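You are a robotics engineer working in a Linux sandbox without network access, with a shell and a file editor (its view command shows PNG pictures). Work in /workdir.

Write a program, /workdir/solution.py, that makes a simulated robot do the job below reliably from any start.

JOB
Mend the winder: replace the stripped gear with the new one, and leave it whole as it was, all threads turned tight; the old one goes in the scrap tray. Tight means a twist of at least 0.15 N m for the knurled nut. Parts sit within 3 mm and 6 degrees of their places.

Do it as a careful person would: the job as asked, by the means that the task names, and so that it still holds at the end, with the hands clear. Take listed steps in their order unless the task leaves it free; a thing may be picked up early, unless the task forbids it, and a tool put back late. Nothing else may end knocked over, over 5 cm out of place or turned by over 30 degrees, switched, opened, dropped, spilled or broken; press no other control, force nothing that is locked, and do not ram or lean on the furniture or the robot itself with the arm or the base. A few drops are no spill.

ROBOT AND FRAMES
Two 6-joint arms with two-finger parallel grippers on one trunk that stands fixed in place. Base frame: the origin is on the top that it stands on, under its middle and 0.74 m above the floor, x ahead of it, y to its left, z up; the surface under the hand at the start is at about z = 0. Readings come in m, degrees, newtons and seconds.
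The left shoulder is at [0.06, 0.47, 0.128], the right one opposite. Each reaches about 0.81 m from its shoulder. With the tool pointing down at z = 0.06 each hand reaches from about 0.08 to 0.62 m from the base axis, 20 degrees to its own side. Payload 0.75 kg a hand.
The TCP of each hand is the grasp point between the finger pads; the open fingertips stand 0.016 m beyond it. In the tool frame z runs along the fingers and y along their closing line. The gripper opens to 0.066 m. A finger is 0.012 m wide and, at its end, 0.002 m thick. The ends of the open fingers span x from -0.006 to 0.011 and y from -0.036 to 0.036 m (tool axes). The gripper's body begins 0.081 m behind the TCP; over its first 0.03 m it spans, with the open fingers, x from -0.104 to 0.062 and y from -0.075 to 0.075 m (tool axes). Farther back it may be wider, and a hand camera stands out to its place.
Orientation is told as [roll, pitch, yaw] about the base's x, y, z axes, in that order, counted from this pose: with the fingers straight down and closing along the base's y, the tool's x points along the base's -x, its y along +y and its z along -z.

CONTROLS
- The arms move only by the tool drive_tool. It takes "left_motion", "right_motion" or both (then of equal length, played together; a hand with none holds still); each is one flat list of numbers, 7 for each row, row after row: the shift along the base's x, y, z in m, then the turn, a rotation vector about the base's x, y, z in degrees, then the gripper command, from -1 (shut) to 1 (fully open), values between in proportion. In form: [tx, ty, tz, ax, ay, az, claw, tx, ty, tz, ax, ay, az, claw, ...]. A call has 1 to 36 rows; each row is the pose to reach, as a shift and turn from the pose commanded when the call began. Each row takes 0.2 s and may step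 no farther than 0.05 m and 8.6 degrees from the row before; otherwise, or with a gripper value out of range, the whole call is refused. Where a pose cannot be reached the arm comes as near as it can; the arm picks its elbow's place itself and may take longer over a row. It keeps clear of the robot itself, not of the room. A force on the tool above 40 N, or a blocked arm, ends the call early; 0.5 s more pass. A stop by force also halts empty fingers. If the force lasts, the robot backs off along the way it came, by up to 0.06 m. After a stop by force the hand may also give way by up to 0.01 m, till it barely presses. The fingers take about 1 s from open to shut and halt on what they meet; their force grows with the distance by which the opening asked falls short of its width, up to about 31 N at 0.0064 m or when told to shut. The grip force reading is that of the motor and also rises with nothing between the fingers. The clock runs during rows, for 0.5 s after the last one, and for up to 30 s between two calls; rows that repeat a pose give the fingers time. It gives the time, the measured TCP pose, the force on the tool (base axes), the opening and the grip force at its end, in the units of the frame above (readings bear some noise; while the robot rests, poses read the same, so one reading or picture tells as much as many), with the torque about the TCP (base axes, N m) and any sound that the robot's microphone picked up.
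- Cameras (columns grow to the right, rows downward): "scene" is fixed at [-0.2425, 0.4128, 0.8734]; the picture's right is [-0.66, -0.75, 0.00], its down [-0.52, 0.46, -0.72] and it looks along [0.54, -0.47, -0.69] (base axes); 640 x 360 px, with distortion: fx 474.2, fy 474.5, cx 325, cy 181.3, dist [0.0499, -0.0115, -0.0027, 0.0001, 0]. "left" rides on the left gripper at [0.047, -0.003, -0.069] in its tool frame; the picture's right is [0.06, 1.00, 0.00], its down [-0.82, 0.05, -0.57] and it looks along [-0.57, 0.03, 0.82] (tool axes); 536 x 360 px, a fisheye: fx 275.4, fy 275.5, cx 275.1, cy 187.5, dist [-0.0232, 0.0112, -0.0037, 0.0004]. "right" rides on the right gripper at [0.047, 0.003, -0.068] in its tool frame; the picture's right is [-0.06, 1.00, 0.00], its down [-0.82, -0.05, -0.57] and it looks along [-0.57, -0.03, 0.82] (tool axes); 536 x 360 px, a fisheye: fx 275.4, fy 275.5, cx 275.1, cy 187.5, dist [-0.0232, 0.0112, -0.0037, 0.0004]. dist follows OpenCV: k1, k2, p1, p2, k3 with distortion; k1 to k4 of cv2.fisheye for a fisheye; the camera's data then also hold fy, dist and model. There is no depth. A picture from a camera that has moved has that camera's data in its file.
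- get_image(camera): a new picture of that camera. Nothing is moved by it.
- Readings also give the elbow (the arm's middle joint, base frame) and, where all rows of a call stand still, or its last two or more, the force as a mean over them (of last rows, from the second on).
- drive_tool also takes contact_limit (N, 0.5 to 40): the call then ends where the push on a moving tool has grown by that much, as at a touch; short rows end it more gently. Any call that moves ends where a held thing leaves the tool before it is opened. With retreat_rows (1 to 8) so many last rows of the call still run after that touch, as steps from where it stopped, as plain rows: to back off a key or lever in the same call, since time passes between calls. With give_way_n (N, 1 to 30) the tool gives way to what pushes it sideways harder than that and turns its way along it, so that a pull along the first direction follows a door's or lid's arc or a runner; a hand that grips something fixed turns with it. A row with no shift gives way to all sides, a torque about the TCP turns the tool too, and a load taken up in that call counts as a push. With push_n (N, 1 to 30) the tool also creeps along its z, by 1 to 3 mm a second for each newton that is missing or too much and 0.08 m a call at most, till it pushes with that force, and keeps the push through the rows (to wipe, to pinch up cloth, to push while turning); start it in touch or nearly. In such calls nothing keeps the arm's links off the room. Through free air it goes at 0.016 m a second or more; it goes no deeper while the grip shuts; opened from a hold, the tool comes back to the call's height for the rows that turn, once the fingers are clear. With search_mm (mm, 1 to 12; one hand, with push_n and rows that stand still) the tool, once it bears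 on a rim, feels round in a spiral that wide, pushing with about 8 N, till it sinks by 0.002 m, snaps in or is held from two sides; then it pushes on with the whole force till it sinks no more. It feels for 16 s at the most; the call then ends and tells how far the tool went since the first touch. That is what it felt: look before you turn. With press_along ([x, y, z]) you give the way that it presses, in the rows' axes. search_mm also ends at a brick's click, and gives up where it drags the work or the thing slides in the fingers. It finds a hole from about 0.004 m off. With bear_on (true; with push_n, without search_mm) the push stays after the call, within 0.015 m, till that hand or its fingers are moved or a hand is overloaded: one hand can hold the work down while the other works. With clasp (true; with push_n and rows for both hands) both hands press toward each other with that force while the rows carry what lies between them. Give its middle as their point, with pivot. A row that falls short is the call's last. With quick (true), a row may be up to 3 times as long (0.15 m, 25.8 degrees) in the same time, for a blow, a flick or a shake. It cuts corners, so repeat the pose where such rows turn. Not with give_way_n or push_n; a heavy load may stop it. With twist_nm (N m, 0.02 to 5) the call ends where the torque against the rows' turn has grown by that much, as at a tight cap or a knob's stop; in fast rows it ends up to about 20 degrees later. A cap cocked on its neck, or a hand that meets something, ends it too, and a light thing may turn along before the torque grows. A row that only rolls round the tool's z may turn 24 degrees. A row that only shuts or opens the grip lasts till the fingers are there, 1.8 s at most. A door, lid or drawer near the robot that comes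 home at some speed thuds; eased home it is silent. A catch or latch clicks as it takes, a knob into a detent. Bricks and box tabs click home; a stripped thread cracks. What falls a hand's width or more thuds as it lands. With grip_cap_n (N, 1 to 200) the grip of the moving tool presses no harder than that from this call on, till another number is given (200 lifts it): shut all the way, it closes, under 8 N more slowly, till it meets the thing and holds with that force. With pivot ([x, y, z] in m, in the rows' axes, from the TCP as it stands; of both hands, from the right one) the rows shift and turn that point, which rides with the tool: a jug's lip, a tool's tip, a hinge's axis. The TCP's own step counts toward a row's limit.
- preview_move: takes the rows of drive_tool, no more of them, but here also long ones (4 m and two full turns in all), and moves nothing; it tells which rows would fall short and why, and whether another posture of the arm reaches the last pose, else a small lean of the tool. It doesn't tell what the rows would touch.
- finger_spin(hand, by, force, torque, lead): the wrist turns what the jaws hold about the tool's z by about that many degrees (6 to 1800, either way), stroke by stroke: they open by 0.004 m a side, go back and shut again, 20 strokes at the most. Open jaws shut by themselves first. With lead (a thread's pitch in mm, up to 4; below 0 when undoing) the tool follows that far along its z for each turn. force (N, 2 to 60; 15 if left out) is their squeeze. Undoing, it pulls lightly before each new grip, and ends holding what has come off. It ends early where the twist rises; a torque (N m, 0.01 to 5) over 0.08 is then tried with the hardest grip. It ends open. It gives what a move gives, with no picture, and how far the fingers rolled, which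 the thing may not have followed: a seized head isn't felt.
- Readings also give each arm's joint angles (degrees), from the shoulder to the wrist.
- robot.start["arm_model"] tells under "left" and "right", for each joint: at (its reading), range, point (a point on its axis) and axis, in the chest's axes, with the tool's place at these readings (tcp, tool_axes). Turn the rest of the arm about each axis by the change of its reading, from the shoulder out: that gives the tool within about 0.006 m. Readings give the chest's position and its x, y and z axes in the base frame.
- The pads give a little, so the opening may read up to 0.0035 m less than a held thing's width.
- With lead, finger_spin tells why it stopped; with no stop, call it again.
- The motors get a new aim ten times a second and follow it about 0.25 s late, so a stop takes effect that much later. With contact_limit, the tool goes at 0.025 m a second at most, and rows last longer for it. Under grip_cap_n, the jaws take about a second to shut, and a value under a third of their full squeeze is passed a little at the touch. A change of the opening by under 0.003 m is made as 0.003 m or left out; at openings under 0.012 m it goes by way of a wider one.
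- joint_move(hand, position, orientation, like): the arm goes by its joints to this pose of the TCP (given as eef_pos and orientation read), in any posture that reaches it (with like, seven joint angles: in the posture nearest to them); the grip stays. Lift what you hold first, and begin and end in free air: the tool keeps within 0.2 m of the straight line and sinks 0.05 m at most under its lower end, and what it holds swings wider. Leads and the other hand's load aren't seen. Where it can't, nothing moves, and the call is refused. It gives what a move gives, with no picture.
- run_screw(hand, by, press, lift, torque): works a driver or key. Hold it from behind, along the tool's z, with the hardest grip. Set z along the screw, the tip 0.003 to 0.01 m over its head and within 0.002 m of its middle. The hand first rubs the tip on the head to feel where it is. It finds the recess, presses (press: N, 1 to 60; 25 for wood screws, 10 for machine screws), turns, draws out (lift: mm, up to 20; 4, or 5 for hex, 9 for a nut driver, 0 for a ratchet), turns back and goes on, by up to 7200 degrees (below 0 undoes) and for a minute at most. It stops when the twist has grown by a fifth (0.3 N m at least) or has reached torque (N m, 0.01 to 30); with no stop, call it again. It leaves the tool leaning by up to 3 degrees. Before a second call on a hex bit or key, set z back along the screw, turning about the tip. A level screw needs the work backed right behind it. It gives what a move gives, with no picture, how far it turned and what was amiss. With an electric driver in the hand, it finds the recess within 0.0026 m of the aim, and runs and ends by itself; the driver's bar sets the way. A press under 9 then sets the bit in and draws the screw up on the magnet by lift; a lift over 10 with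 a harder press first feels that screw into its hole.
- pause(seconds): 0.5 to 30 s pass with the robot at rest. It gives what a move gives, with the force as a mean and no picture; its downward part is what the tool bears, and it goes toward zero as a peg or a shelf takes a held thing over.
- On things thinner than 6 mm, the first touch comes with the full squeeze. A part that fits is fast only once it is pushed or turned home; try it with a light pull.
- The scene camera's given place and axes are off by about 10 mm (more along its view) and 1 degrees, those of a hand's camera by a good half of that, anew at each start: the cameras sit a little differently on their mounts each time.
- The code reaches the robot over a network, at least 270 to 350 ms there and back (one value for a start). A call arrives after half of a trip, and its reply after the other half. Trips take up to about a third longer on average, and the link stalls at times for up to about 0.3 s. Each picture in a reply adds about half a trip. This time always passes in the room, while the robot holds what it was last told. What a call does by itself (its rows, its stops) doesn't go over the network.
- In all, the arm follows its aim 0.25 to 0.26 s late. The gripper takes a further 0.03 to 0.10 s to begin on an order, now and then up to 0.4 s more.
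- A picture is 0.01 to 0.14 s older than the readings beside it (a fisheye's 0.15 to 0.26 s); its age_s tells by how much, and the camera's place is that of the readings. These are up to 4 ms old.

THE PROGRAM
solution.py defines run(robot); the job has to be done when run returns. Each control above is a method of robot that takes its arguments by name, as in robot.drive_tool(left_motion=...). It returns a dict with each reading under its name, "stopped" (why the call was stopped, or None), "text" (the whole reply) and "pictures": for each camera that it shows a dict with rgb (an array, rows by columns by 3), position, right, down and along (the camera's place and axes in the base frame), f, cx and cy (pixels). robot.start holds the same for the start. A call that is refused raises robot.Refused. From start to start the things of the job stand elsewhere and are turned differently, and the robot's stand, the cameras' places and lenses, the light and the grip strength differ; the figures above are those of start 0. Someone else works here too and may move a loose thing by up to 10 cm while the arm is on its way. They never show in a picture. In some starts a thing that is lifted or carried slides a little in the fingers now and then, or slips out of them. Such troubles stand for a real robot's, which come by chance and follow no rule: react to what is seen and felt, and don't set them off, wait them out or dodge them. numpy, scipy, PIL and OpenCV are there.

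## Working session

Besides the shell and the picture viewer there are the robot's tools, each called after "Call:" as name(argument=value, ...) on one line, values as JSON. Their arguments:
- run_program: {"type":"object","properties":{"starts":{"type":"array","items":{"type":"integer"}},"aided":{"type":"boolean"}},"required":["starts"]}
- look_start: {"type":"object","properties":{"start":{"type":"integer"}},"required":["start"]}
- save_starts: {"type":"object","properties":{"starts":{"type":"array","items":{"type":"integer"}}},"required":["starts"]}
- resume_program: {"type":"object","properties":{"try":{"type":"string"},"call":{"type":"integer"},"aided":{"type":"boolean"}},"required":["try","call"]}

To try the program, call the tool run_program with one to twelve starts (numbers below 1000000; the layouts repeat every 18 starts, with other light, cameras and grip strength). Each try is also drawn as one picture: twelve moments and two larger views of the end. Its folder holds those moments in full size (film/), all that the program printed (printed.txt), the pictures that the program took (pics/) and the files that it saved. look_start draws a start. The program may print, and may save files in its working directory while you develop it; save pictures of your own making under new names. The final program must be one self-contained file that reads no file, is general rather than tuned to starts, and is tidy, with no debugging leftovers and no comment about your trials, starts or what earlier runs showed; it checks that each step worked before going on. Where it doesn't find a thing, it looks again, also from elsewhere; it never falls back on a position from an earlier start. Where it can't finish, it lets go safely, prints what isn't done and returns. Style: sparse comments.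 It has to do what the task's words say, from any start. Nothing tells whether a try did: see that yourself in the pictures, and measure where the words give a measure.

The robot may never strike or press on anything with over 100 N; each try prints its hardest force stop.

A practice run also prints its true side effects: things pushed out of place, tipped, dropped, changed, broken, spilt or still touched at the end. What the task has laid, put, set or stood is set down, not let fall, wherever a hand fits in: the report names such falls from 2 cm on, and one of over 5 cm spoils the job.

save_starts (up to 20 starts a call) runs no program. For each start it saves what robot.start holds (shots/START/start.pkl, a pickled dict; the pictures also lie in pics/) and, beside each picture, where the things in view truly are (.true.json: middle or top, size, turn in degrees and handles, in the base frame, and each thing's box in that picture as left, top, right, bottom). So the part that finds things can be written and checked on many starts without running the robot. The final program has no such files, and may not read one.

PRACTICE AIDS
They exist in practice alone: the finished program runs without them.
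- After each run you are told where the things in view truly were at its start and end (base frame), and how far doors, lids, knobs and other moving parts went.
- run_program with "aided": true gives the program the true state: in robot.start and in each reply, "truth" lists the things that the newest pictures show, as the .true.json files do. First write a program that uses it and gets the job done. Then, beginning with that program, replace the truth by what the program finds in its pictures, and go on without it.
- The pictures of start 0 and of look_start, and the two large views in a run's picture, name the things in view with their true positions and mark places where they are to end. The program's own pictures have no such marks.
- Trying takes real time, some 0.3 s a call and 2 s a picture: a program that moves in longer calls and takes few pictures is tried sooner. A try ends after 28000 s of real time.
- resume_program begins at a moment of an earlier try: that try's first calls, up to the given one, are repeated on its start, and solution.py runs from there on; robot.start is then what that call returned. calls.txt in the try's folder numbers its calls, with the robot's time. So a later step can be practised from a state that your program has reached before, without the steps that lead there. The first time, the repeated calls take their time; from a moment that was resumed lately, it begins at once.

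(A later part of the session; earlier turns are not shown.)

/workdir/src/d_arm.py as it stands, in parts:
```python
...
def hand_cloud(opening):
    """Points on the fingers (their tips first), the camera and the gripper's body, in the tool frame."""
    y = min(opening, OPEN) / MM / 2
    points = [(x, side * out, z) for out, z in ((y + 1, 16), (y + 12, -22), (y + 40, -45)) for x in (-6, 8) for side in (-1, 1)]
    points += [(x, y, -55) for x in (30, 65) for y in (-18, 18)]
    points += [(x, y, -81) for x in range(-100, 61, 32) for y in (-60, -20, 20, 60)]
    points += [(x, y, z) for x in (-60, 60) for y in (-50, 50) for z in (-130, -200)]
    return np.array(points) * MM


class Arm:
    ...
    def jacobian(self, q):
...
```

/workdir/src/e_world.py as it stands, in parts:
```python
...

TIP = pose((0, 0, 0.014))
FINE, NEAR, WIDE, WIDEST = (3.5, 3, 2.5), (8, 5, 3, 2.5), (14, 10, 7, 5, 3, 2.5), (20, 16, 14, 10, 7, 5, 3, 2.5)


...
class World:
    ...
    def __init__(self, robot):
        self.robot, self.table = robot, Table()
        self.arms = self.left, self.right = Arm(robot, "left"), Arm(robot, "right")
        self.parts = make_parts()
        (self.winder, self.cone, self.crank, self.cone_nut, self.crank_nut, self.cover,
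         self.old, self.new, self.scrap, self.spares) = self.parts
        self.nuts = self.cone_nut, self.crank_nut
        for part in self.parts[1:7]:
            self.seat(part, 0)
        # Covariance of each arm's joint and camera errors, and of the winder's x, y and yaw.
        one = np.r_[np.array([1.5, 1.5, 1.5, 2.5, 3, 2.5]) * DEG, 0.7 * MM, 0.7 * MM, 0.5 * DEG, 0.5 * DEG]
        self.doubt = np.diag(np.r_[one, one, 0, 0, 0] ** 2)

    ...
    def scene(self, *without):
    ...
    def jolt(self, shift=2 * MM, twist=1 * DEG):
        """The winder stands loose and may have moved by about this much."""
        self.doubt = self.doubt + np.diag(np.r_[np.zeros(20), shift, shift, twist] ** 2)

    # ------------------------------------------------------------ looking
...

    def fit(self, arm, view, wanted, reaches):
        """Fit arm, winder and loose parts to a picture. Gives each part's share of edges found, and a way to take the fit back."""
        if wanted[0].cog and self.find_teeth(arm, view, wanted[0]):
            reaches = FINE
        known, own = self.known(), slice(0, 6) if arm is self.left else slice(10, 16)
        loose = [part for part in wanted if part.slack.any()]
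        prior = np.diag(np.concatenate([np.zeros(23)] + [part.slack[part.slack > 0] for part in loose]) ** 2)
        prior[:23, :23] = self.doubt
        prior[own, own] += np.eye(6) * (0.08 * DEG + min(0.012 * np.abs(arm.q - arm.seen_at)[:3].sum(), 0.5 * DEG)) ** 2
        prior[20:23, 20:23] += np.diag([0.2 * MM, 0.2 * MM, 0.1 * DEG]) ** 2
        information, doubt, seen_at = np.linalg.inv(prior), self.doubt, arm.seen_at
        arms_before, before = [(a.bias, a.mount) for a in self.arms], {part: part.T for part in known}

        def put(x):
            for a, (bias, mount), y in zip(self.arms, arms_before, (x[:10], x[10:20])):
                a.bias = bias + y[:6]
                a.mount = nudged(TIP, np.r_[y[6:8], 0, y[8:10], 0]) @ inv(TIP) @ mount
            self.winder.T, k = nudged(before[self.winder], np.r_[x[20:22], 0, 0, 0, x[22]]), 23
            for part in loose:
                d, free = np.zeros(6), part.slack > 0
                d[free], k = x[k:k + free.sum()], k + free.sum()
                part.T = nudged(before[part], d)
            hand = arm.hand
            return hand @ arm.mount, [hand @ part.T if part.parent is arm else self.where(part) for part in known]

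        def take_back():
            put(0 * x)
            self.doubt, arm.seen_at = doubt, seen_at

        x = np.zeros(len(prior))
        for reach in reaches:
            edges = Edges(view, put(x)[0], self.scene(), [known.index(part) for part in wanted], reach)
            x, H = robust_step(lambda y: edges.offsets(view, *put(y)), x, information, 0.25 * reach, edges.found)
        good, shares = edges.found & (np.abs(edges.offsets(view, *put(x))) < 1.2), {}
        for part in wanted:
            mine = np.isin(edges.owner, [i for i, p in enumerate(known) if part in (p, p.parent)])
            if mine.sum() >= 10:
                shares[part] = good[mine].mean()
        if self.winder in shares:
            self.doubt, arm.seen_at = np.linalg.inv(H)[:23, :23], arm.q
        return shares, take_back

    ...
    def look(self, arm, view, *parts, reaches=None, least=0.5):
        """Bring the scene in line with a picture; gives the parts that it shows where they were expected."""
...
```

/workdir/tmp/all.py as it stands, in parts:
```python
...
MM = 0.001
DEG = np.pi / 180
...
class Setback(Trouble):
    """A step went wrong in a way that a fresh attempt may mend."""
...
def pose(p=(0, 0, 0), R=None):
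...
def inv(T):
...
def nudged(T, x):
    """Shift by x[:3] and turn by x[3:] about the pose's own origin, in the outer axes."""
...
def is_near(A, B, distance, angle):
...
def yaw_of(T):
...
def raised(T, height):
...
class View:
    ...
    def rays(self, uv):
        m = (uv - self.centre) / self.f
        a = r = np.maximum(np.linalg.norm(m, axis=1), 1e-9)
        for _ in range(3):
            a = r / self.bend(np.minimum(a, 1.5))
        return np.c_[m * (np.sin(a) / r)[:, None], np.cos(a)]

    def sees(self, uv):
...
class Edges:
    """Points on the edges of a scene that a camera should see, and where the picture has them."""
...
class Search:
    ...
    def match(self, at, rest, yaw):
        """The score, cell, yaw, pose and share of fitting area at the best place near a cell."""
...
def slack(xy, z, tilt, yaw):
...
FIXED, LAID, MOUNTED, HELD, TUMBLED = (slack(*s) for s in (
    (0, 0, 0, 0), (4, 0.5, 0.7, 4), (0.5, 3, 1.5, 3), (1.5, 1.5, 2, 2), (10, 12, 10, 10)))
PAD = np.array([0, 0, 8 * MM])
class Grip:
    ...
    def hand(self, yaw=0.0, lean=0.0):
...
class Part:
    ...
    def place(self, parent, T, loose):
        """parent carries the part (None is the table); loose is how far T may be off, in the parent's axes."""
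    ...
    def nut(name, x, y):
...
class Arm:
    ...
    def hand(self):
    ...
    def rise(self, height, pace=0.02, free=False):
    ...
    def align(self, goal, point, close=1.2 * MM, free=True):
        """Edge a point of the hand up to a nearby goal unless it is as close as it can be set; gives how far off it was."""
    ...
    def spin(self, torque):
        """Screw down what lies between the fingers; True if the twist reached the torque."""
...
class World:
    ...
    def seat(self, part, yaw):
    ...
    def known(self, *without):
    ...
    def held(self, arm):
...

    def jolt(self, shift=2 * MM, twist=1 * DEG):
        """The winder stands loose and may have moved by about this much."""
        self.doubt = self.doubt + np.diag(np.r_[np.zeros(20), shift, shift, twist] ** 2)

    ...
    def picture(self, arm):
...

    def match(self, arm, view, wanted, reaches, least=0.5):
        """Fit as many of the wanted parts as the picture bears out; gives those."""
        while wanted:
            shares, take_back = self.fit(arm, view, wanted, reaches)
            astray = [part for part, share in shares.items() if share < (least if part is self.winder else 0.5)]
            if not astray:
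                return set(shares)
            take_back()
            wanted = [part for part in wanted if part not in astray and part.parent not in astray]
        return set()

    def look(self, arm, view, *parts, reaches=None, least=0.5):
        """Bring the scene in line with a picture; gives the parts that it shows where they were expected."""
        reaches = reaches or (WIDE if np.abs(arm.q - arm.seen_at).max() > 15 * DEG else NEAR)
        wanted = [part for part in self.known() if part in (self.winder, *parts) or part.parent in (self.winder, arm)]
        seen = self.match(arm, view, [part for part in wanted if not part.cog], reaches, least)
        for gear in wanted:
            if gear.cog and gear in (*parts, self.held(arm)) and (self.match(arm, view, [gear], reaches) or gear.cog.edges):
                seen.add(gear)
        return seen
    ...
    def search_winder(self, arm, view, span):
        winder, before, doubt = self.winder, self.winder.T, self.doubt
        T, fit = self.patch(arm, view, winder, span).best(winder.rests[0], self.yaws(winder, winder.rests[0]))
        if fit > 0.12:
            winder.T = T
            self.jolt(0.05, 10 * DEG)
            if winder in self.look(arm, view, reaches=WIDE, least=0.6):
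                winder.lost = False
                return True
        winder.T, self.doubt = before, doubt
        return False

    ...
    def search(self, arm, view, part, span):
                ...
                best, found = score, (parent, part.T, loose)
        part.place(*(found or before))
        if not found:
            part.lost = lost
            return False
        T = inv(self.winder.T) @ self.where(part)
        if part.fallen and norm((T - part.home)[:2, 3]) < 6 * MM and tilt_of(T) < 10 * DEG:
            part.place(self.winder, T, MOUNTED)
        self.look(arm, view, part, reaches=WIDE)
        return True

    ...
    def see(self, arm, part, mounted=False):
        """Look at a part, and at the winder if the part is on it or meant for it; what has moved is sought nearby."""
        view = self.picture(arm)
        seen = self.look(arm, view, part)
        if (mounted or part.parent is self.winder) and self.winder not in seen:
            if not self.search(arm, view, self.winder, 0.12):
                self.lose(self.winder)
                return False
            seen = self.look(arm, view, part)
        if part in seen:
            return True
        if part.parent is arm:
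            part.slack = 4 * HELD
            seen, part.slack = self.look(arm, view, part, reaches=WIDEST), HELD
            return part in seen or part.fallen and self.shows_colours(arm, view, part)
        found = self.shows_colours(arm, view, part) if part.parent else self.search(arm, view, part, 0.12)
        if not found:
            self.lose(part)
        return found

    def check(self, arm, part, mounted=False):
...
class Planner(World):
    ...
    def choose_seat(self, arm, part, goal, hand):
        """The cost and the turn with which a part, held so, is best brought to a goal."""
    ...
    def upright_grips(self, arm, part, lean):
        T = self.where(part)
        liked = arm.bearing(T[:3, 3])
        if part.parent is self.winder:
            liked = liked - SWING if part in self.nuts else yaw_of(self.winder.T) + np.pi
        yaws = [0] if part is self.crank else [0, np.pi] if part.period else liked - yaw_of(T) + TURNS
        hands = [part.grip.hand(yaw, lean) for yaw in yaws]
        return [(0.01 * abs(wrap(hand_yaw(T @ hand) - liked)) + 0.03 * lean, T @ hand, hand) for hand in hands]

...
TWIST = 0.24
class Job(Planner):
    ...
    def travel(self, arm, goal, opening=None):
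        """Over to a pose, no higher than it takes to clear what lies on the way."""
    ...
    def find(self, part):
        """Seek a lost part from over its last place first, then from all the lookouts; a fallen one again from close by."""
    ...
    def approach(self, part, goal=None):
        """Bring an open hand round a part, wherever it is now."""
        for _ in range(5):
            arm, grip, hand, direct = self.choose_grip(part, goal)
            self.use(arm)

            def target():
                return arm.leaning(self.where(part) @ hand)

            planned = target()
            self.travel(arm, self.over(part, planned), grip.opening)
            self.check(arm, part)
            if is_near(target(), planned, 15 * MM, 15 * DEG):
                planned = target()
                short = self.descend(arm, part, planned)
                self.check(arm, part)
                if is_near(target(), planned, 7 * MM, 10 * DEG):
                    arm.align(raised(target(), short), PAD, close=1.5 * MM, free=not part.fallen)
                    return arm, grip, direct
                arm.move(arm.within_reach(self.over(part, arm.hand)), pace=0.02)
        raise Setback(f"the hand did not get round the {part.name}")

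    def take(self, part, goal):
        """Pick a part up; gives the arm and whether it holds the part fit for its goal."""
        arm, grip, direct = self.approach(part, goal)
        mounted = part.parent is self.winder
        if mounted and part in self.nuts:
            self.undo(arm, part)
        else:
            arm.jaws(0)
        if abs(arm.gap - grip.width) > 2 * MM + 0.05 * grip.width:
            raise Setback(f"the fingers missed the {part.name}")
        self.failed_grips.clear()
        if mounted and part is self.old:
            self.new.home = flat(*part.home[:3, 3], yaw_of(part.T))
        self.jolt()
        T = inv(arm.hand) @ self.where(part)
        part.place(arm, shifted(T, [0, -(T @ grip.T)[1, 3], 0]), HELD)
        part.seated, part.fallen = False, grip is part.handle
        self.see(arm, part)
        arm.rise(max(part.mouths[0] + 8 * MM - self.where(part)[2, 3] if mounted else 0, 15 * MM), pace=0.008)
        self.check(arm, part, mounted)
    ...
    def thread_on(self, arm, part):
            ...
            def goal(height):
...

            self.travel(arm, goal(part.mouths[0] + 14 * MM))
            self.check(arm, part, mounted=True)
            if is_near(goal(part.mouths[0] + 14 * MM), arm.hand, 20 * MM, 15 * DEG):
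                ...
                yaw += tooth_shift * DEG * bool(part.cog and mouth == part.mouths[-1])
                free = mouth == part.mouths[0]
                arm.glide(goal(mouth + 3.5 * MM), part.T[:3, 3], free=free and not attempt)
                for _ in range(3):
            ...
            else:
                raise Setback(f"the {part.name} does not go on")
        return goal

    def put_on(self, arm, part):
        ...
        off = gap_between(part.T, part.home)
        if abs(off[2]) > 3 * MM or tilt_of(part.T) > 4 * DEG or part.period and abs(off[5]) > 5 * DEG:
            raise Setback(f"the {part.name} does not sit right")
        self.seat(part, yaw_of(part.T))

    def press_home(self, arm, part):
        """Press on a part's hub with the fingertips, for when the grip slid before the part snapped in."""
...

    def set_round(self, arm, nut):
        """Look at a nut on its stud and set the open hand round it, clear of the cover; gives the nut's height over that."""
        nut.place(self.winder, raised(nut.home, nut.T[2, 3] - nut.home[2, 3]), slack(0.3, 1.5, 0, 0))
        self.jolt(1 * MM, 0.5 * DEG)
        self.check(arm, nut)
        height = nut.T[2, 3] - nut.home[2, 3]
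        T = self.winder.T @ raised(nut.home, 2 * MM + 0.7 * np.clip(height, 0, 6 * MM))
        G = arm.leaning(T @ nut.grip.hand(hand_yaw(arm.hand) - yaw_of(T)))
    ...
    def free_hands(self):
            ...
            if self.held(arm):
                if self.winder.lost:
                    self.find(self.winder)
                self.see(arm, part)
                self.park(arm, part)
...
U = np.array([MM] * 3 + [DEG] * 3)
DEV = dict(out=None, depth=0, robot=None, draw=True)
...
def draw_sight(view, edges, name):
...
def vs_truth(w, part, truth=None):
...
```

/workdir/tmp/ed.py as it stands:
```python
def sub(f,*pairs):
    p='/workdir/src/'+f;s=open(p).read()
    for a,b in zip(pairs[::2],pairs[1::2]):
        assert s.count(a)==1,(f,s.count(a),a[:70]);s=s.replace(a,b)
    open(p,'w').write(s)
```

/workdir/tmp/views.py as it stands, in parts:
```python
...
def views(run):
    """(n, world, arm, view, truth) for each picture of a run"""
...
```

View /workdir/tmp/a.png

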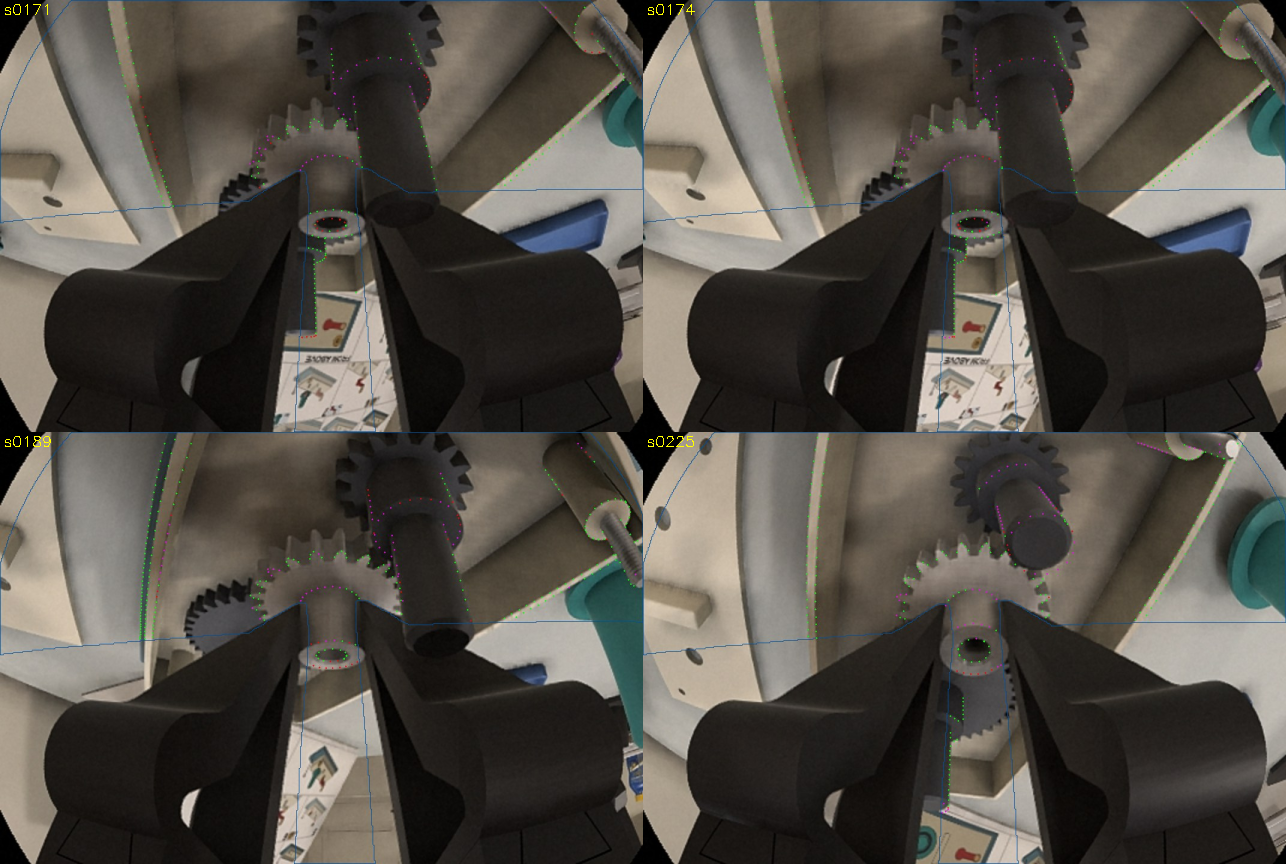

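```bash
cd /workdir; cp -r src tmp/src_017; cat > tmp/t.py <<'E'
from ed import sub
sub('e_world.py',
'''        # Covariance of each arm's joint and camera errors, and of the winder's x, y and yaw.
''','''        # Covariance of each arm's joint and camera errors, and of the x, y and yaw of the winder and of its cover on it.
''',
'''np.diag(np.r_[one, one, 0, 0, 0] ** 2)''','''np.diag(np.r_[one, one, 0, 0, 0, 0.2 * PLAY] ** 2)''',
'''TIP = pose((0, 0, 0.014))
''','''TIP = pose((0, 0, 0.014))
PLAY = np.array([1 * MM, 1 * MM, 0.5 * DEG])
''',
'''        """The winder stands loose and may have moved by about this much."""
        self.doubt = self.doubt + np.diag(np.r_[np.zeros(20), shift, shift, twist] ** 2)
''','''        """The winder stands loose and may have moved by about this much; so may its cover while no nut holds it."""
        play = 0.4 * PLAY * (not any(nut.seated for nut in self.nuts))
        self.doubt = self.doubt + np.diag(np.r_[np.zeros(20), shift, shift, twist, play] ** 2)
''',
'''[np.zeros(23)]''','''[np.zeros(26)]''',
'''prior[:23, :23] = self.doubt''','''prior[:26, :26] = self.doubt''',
'''            self.winder.T, k = nudged(before[self.winder], np.r_[x[20:22], 0, 0, 0, x[22]]), 23
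''','''            for part, y in ((self.winder, x[20:23]), (self.cover, x[23:26]))[:1 + self.cover.seated]:
                part.T = nudged(before[part], np.r_[y[:2], 0, 0, 0, y[2]])
            k = 26
''',
'''np.linalg.inv(H)[:23, :23]''','''np.linalg.inv(H)[:26, :26]''')
sub('d_arm.py',
'''    points = [(x, side * out, z) for out, z in ((y + 1, 16), (y + 12, -22), (y + 40, -45)) for x in (-6, 8) for side in (-1, 1)]
''','''    levels = (((-6, 8), 1, 16), ((-7, 12), 6, -3), ((-10, 17), 12, -22), ((-12, 22), 26, -34), ((-13, 25), 40, -45))
    points = [(x, side * (y + out), z) for xs, out, z in levels for x in xs for side in (-1, 1)]
''')
E
PYTHONPATH=$PYTHONPATH:tmp python tmp/t.py; cat >> tmp/views.py <<'E'
def upgrade(w):
    if len(w.doubt)==23:
        d=np.diag(np.r_[np.zeros(23),PLAY*(1 if w.new.seated else .2)]**2);d[:23,:23]=w.doubt;w.doubt=d
    return w
_get=get
def get(*a):
    w,*r=_get(*a);return (upgrade(w),*r)
E
cat > tmp/t.py <<'E'
from views import *
class R0: n=0;clock=0;truth=None;winder=None
DEV['robot']=R0
for run,n in (('017_start41',173),('017_start51',159)):
    V=views(run)
    for reaches in (WIDE,WIDEST,(28,20)+WIDEST,(28,28,20,20)+WIDE,(40,28,20)+WIDE,WIDE+WIDE):
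        w,a,v,truth=get(*V[n]);R0.truth=truth
        sh,tb=w.fit(a,v,[w.winder],reaches);w.look(a,v,w.new)
        print(run,reaches[:3],'%.2f'%sh[w.winder],vs_truth(w,w.new,truth).split('|')[1])
    w,a,v,truth=get(*V[n]);T,J=a.jacobian(a.q+a.bias);print(np.sqrt(np.diag(J@w.doubt[:6,:6]@J.T))/U,np.sqrt(np.diag(w.doubt)[20:23])/U[[0,1,5]])
E
PYTHONPATH=$PYTHONPATH:tmp python tmp/t.py
```

```text
017_start41 (14, 10, 7) 0.43  err [ 1.   3.  -7.2] yaw 0.5 tilt 0.8
017_start41 (20, 16, 14) 0.08  err [ -2.7   1.9 -16.3] yaw 2.2 tilt 2.2
017_start41 (28, 20, 20) 0.73  err [-4.6  0.8  3.2] yaw -0.1 tilt 0.8
017_start41 (28, 28, 20) 0.14  err [ -9.2  -2.7 -28.4] yaw 2.3 tilt 4.3
017_start41 (40, 28, 20) 0.39  err [12.2  1.6 35. ] yaw -0.0 tilt 3.9
017_start41 (14, 10, 7) 0.15  err [-3.1  2.2 -8.5] yaw 2.7 tilt 1.3
[3.7 1.6 2.5 0.4 0.5 0.4] [2.8 2.6 1.1]
017_start51 (14, 10, 7) 0.37  err [ 3.7  5.9 -9. ] yaw 1.5 tilt 1.4
017_start51 (20, 16, 14) 0.63  err [1.  0.4 0.6] yaw 0.2 tilt 0.8
017_start51 (28, 20, 20) 0.07  err [24.5  8.9 19. ] yaw -3.0 tilt 3.1
017_start51 (28, 28, 20) 0.06  err [-38.5  33.1 -23.5] yaw -0.7 tilt 2.1
017_start51 (40, 28, 20) 0.63  err [1.2 0.3 0.6] yaw 0.0 tilt 0.6
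017_start51 (14, 10, 7) 0.37  err [ 3.7  5.9 -9. ] yaw 1.4 tilt 1.3
[4.3 1.5 1.7 0.5 0.5 0.4] [3.2 2.6 1.1]
```

```bash
cd /workdir; cat > tmp/t.py <<'E'
from ed import sub
sub('e_world.py',
'''    def fit(self, arm, view, wanted, reaches):''','''    def fit(self, arm, view, wanted, reaches, seed=0):''',
'''        x = np.zeros(len(prior))
''','''        x = np.linalg.cholesky(prior) @ np.random.default_rng(seed).normal(0, 1.3 * bool(seed), len(prior))
''')
E
PYTHONPATH=$PYTHONPATH:tmp python tmp/t.py; cat > tmp/t.py <<'E'
from views import *
import time
class R0: n=0;clock=0;truth=None;winder=None
DEV['robot']=R0
ims=[]
for run,n in (('017_start41',173),('017_start51',159)):
    V=views(run)
    w,a,v,truth=get(*V[n]);R0.truth=truth;print(vs_truth(w,w.new,truth))
    draw_sight(v,[Edges(v,a.hand@a.mount,w.scene(),[0],2.5)],'/workdir/tmp/m%d.png'%len(ims));ims.append(0)
    for reaches in (NEAR,WIDE):
      out=[];t=time.time()
      for seed in range(14):
        w,a,v,truth=get(*V[n]);R0.truth=truth
        sh,tb=w.fit(a,v,[w.winder],reaches,seed)
        out.append('%.2f'%sh[w.winder]+(vs_truth(w,w.new,truth).split('|')[1].split('yaw')[0][4:] if sh[w.winder]>.5 else ''))
      print(run,reaches[0],' '.join(out),'%.1fs'%(time.time()-t))
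E
PYTHONPATH=$PYTHONPATH:tmp python tmp/t.py; python tmp/mont.py tmp/a.png 2 0.6 tmp/m0.png tmp/m1.png
```

```text
true [-1.5  2.6 99. ] yaw -33 tilt 1 | err [ 4.5 -2.5 -4.3] yaw 0.1 tilt 0.2
017_start41 8 0.84 [ 0.6  0.5 -0.6]  0.84 [ 0.9  0.4 -0.7]  0.84 [-4.   0.6 -0.6]  0.29 0.84 [ 0.8  0.4 -0.7]  0.52 [ 2.7  1.3 12.6]  0.76 [ 3.9  0.3 -0.7]  0.13 0.08 0.70 [0.3 0.7 0.7]  0.12 0.37 0.05 0.07 1.4s
017_start41 14 0.43 0.84 [ 0.8  0.4 -0.7]  0.84 [-4.   0.6 -0.6]  0.03 0.12 0.11 0.85 [ 0.6  0.5 -0.7]  0.20 0.04 0.84 [ 0.9  0.4 -0.7]  0.12 0.13 0.05 0.04 1.9s
true [ -3.8  -5.9 100. ] yaw 0 tilt 0 | err [ 5.7  3.5 -8.5] yaw -0.6 tilt 0.8
017_start51 8 0.80 [ 0.9  0.9 -1.3]  0.43 0.80 [ 0.7  0.9 -1.3]  0.47 0.05 0.08 0.79 [ 0.8  1.  -1.3]  0.05 0.80 [ 0.9  0.9 -1.3]  0.79 [ 0.6  1.  -1.2]  0.19 0.38 0.14 0.01 1.4s
017_start51 14 0.37 0.12 0.50 0.47 0.21 0.49 0.79 [ 0.7  1.  -1.3]  0.21 0.05 0.37 0.38 0.43 0.06 0.13 2.1s
```

View /workdir/tmp/a.png

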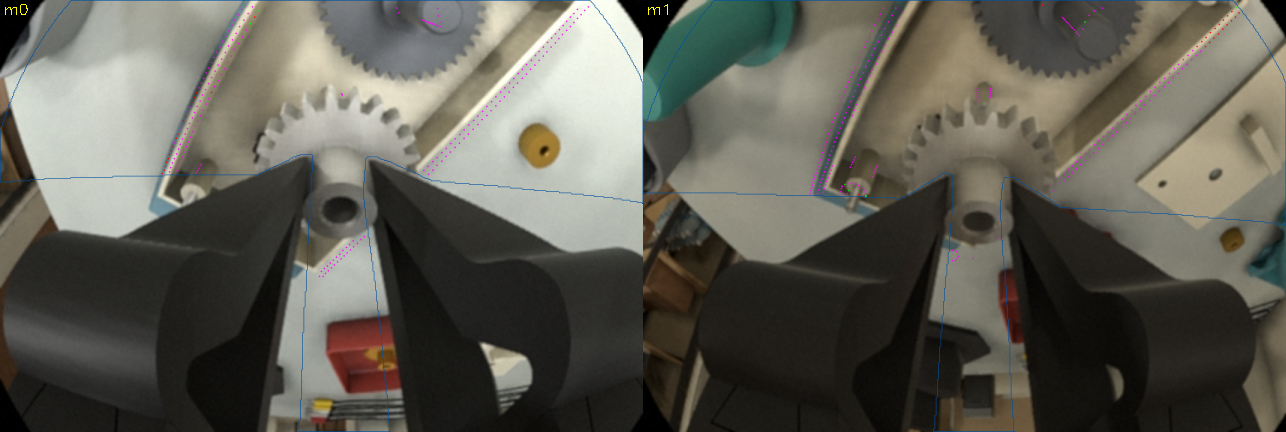

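```bash
cd /workdir; cat > tmp/t.py <<'E'
from ed import sub
sub('e_world.py',
'''    def fit(self, arm, view, wanted, reaches, seed=0):''','''    def fit(self, arm, view, wanted, reaches):''',
'''        x = np.linalg.cholesky(prior) @ np.random.default_rng(seed).normal(0, 1.3 * bool(seed), len(prior))
''','''        x = np.zeros(len(prior))
''',
'''    def match(self, arm, view, wanted, reaches, least=0.5):
        """Fit as many of the wanted parts as the picture bears out; gives those."""
        while wanted:
            shares, take_back = self.fit(arm, view, wanted, reaches)
            astray = [part for part, share in shares.items() if share < (least if part is self.winder else 0.5)]
            if not astray:
                return set(shares)
            take_back()
            wanted = [part for part in wanted if part not in astray and part.parent not in astray]
        return set()

    def look(self, arm, view, *parts, reaches=None, least=0.5):
        """Bring the scene in line with a picture; gives the parts that it shows where they were expected."""
        reaches = reaches or (WIDE if np.abs(arm.q - arm.seen_at).max() > 15 * DEG else NEAR)
        wanted = [part for part in self.known() if part in (self.winder, *parts) or part.parent in (self.winder, arm)]
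        seen = self.match(arm, view, [part for part in wanted if not part.cog], reaches, least)
        for gear in wanted:
            if gear.cog and gear in (*parts, self.held(arm)) and (self.match(arm, view, [gear], reaches) or gear.cog.edges):
''','''    def match(self, arm, view, wanted, tries, least=0.5):
        """Fit as many of the wanted parts as the picture bears out; gives those."""
        while wanted:
            misfits = []
            for reaches in tries:
                shares, take_back = self.fit(arm, view, wanted, reaches)
                misfits.append([part for part, share in shares.items() if share < (least if part is self.winder else 0.5)])
                if not misfits[-1]:
                    return set(shares)
                take_back()
            astray = min(misfits, key=lambda parts: (self.winder in parts, len(parts)))
            wanted = [part for part in wanted if part not in astray and part.parent not in astray]
        return set()

    def look(self, arm, view, *parts, tries=None, least=0.5):
        """Bring the scene in line with a picture; gives the parts that it shows where they were expected."""
        tries = tries or ((WIDE, NEAR) if np.abs(arm.q - arm.seen_at).max() > 15 * DEG else (NEAR, WIDE))
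        wanted = [part for part in self.known() if part in (self.winder, *parts) or part.parent in (self.winder, arm)]
        seen = self.match(arm, view, [part for part in wanted if not part.cog], tries, least)
        for gear in wanted:
            if gear.cog and gear in (*parts, self.held(arm)) and (self.match(arm, view, [gear], tries) or gear.cog.edges):
''',
'''self.look(arm, view, reaches=WIDE, least=0.6)''','''self.look(arm, view, tries=(WIDE, NEAR), least=0.6)''',
'''        self.look(arm, view, part, reaches=WIDE)
''','''        self.look(arm, view, part, tries=(WIDE, NEAR))
''',
'''self.look(arm, view, part, reaches=WIDEST), HELD''','''self.look(arm, view, part, tries=(WIDEST, WIDE)), HELD''',
'''        if (mounted or part.parent is self.winder) and self.winder not in seen:
''','''        if (mounted or part.parent is self.winder) and self.winder not in seen and not self.blinded(arm):
''',
'''    def jolt(self''','''    def blinded(self, arm):
        """The cover, when held, fills nearly all of the hand's picture."""
        return self.cover.parent is arm

    def jolt(self''')
sub('f_plan.py','''+ 0.03 * lean, T @ hand''','''+ 0.05 * lean, T @ hand''')
sub('g_job.py',
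'''        for _ in range(3):
            yaw = self.choose_seat(arm, part, self.winder.T @ part.home, inv(part.T))[1]
''','''        for hover in (80 if part.cog else 14, 14, 14, 14):
            yaw = self.choose_seat(arm, part, self.winder.T @ part.home, inv(part.T))[1]
''',
'''            self.travel(arm, goal(part.mouths[0] + 14 * MM))
''','''            self.travel(arm, goal(part.mouths[0] + hover * MM))
''',
'''                free = mouth == part.mouths[0]
''','''                free = mouth in (part.mouths[:-1] if part.cog else part.mouths[:1])
''',
'''            else:
                raise Setback(f"the {part.name} does not go on")
''','''            else:
                self.winder.lost = self.blinded(arm)
                raise Setback(f"the {part.name} does not go on")
''',
'''        if abs(off[2]) > 3 * MM or''','''        if off[2] > 3 * MM or''',
'''        self.seat(part, yaw_of(part.T))
''','''        self.seat(part, yaw_of(part.T))
        self.see(arm, part)
'''.replace('''        self.see(arm, part)
''',''),
'''                if self.winder.lost:
                    self.find(self.winder)
''','''                if self.winder.lost and not self.blinded(arm):
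                    self.find(self.winder)
''',
'''    def set_round(self, arm, nut):
        """Look at a nut on its stud and set the open hand round it, clear of the cover; gives the nut's height over that."""
        nut.place(self.winder, raised(nut.home, nut.T[2, 3] - nut.home[2, 3]), slack(0.3, 1.5, 0, 0))
        self.jolt(1 * MM, 0.5 * DEG)
        self.check(arm, nut)
        height = nut.T[2, 3] - nut.home[2, 3]
''','''    def gauge(self, arm, nut):
        """How high a nut on its stud stands over the cover."""
        nut.place(self.winder, raised(nut.home, nut.T[2, 3] - nut.home[2, 3]), slack(0.3, 1.5, 0, 0))
        self.jolt(1 * MM, 0.5 * DEG)
        self.check(arm, nut)
        return nut.T[2, 3] - nut.home[2, 3]

    def set_round(self, arm, nut):
        """Set the open hand round a nut on its stud, clear of the cover; gives the nut's height."""
        height = self.gauge(arm, nut)
''',
'''        for _ in range(3):
            arm.align(G, PAD, close=1.5 * MM)
            if is_near(arm.hand, G, 3 * MM, 4 * DEG):
''','''        for close in (2.5, 3, 3.5, 4, 4):
            arm.align(G, PAD, close=1.5 * MM)
            if is_near(arm.hand, G, close * MM, 4 * DEG):
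''',
'''        for _ in range(5):
            tight = arm.spin(TWIST)
            height = self.set_round(arm, nut)
            if tight:
                break
        arm.rise(0.03, free=True)
        nut.strokes_out = 0
        if not tight or height > 3 * MM:
''','''        for _ in range(5):
            tight = arm.spin(TWIST)
            if tight:
                break
            self.set_round(arm, nut)
        arm.rise(0.03, free=True)
        height, nut.strokes_out = self.gauge(arm, nut), 0
        if not tight or height > 3 * MM:
''')
E
PYTHONPATH=$PYTHONPATH:tmp python tmp/t.py; grep -n "reaches=" tmp/*.py src/dev.py | grep -v "^tmp/all.py" | head -5; grep -h -A3 "finger_spin" runs/017_*/dev.txt | grep -E "spin 0.24|finger_spin" | sed -E 's/.*fingers rolled/rolled/; s/ +/ /g' | cut -c1-230 | head -50
```

```text
tmp/t.py:18:    def look(self, arm, view, *parts, reaches=None, least=0.5):
tmp/t.py:47:'''self.look(arm, view, reaches=WIDE, least=0.6)''','''self.look(arm, view, tries=(WIDE, NEAR), least=0.6)''',
tmp/t.py:48:'''        self.look(arm, view, part, reaches=WIDE)
tmp/t.py:51:'''self.look(arm, view, part, reaches=WIDEST), HELD''','''self.look(arm, view, part, tries=(WIDEST, WIDE)), HELD''',
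tmp/trk.py:104:def fit(view,cam,scene,reaches=(10,7,4,2.5,2.5),sig=np.array([.02]*3+[.1]*3)):
rolled: 273.0', 'strokes: 3', 'stopped: the twist at the wrist rose to the torque asked for'] the twist at the wrist rose to the torque asked for
 252 560 spin 0.24 -> True hand [233.3 21.9 71.5]/166 lean 0.9 j7 123 Fz -0.2 gap 39.7
rolled: 350.0', 'strokes: 5', 'stopped: the twist at the wrist rose to the torque asked for'] the twist at the wrist rose to the torque asked for
 298 701 spin 0.24 -> True hand [ 268.5 -166.3 70.6]/102 lean 1.4 j7 -44 Fz 0.3 gap 38.9
rolled: 433.0', 'strokes: 4', 'stopped: the twist at the wrist rose to the torque asked for'] the twist at the wrist rose to the torque asked for
 274 597 spin 0.24 -> True hand [231.3 41.4 68. ]/-100 lean 0.8 j7 34 Fz 0.1 gap 38.3
rolled: 269.0', 'strokes: 3', 'stopped: the twist at the wrist rose to the torque asked for'] the twist at the wrist rose to the torque asked for
 317 711 spin 0.24 -> True hand [ 263.1 -150.9 70.7]/-62 lean 0.7 j7 123 Fz -0.2 gap 39.6
rolled: 351.0', 'strokes: 5', 'stopped: the twist at the wrist rose to the torque asked for'] the twist at the wrist rose to the torque asked for
 261 594 spin 0.24 -> True hand [325.5 2.7 70.5]/57 lean 0.3 j7 5 Fz 0.2 gap 65.6
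rolled: 343.0', 'strokes: 4', 'stopped: the twist at the wrist rose to the torque asked for'] the twist at the wrist rose to the torque asked for
 303 712 spin 0.24 -> True hand [ 343.9 -189.7 70. ]/39 lean 0.4 j7 7 Fz -0.2 gap 39.4
rolled: 311.0', 'strokes: 4', 'stopped: the twist at the wrist rose to the torque asked for'] the twist at the wrist rose to the torque asked for
 257 568 spin 0.24 -> True hand [328.8 -38.3 66.8]/81 lean 0.1 j7 -25 Fz 1.0 gap 39.0
rolled: 352.0', 'strokes: 4', 'stopped: the twist at the wrist rose to the torque asked for'] the twist at the wrist rose to the torque asked for
 339 788 spin 0.24 -> True hand [ 177.7 -164.6 70.1]/50 lean 0.7 j7 16 Fz -0.2 gap 65.9
rolled: 368.0', 'strokes: 4', 'stopped: the twist at the wrist rose to the torque asked for'] the twist at the wrist rose to the torque asked for
 292 635 spin 0.24 -> True hand [257.9 12.8 68.6]/-34 lean 1.1 j7 -31 Fz -0.3 gap 37.9
rolled: 388.0', 'strokes: 4', 'stopped: the twist at the wrist rose to the torque asked for'] the twist at the wrist rose to the torque asked for
 337 765 spin 0.24 -> True hand [ 117.6 -125.4 71.8]/27 lean 1.2 j7 51 Fz 0.1 gap 39.3
rolled: 231.0', 'strokes: 3', 'stopped: the twist at the wrist rose to the torque asked for'] the twist at the wrist rose to the torque asked for
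 433 849 spin 0.24 -> True hand [422.4 -0.7 67.6]/7 lean 4.0 j7 46 Fz 2.6 gap 65.5
rolled: 60.0', 'strokes: 2', 'stopped: the twist at the wrist rose to the torque asked for'] the twist at the wrist rose to the torque asked for
 449 893 spin 0.24 -> True hand [431.9 -13.9 70.2]/138 lean 3.2 j7 -86 Fz -1.1 gap 38.4
rolled: 274.0', 'strokes: 3', 'stopped: the twist at the wrist rose to the torque asked for'] the twist at the wrist rose to the torque asked for
 500 1023 spin 0.24 -> True hand [ 295.5 -146.6 69.9]/-70 lean 1.2 j7 123 Fz -0.3 gap 39.1
rolled: 329.0', 'strokes: 4', 'stopped: the twist at the wrist rose to the torque asked for'] the twist at the wrist rose to the torque asked for
 306 646 spin 0.24 -> True hand [414.9 -58.9 76.3]/-9 lean 1.2 j7 61 Fz 0.0 gap 66.0
rolled: 336.0', 'strokes: 5', 'stopped: the twist at the wrist rose to the torque asked for'] the twist at the wrist rose to the torque asked for
 351 819 spin 0.24 -> True hand [ 223.7 -100.7 64.7]/-16 lean 1.1 j7 84 Fz 0.1 gap 66.0
rolled: 399.0', 'strokes: 5', 'stopped: the twist at the wrist rose to the torque asked for'] the twist at the wrist rose to the torque asked for
 282 611 spin 0.24 -> True hand [360.4 -29.8 71.7]/32 lean 0.7 j7 19 Fz -0.1 gap 59.5
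rolled: 350.0', 'strokes: 5', 'stopped: the twist at the wrist rose to the torque asked for'] the twist at the wrist rose to the torque asked for
 339 766 spin 0.24 -> True hand [ 175.6 -106. 71.1]/82 lean 0.6 j7 -14 Fz 0.3 gap 39.3
rolled: 269.0', 'strokes: 3', 'stopped: the twist at the wrist rose to the torque asked for'] the twist at the wrist rose to the torque asked for
 273 602 spin 0.24 -> True hand [253.2 66. 73. ]/175 lean 0.6 j7 121 Fz -0.1 gap 39.2
```

```bash
cd /workdir && ls && wc -l src/*.py && cat build.sh mk.sh && ls tmp runs | head -150
```

```text
__pycache__
build.sh
mk.sh
pics
runs
shots
solution.py
src
start0
tmp
  249 src/a_geom.py
  356 src/b_vision.py
   90 src/c_model.py
  263 src/d_arm.py
  163 src/dev.py
  294 src/e_world.py
  127 src/f_plan.py
  419 src/g_job.py
   13 src/h_run.py
 1974 total
#!/bin/bash
# build.sh extra-files... : joins the sources into solution.py
cd /workdir; cat src/[a-z]_*.py "$@" > solution.py
#!/bin/bash
# mk.sh 'python line' : dev build
cd /workdir; echo "$1" > tmp/cfg.py; ./build.sh src/dev.py tmp/cfg.py; python -m py_compile solution.py && echo built
runs:
002_start1
003_start3
004_start10
005_start10
007_start10
008_start10
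009_start10
010_start10
011_start10
011_start28
012_start10
012_start28
012_start46
012_start64
013_start0
013_start1
013_start11
013_start13
013_start2
013_start3
013_start4
013_start5
013_start6
013_start7
013_start8
013_start9
014_start18
014_start19
014_start25
014_start26
014_start28
015_start0
015_start1
015_start12
015_start13
015_start15
015_start16
015_start17
015_start3
015_start4
015_start5
015_start7
015_start9
016_start18
016_start19
016_start20
016_start21
016_start22
016_start23
016_start24
016_start26
016_start27
016_start29
016_start30
016_start31
017_start36
017_start37
017_start38
017_start39
017_start40
017_start41
017_start42
017_start43
017_start45
017_start48
017_start51
017_start53

tmp:
a.png
all.py
allstates.sh
b
b.png
bare.py
bund.py
cfg.py
colstat.py
crop.py
dl.py
drop.py
ed.py
ev.sh
f19.png
f2.png
f21.png
f22.png
fing.py
fr.npy
fr.py
fr2.py
fr3.py
fr4.py
fr5.py
fr6.py
geo1.pkl
geo1.py
geo2.pkl
geo2.py
gy.py
jl.py
k.py
kin.py
lay.png
lay.py
lib.py
ls.py
m0.png
m1.png
m2.png
mock
mock.py
mockall.sh
mockmap.py
mont.py
mount10.pkl
mv.py
nutlow.py
o1.txt
o2.txt
old
oldw.py
refind.py
replay.py
s0040.jpg
s0058.jpg
s0172.jpg
s0178.jpg
s0180.jpg
s0185.jpg
s0187.jpg
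s0189.jpg
s0191.jpg
s0195.jpg
s0199.jpg
s0204.jpg
s0213.jpg
s0264.jpg
s0266.jpg
scene1.py
seg.py
sid.pkl
sid.py
sid2.py
src_017
src_old
src_old2
state
t.py
```

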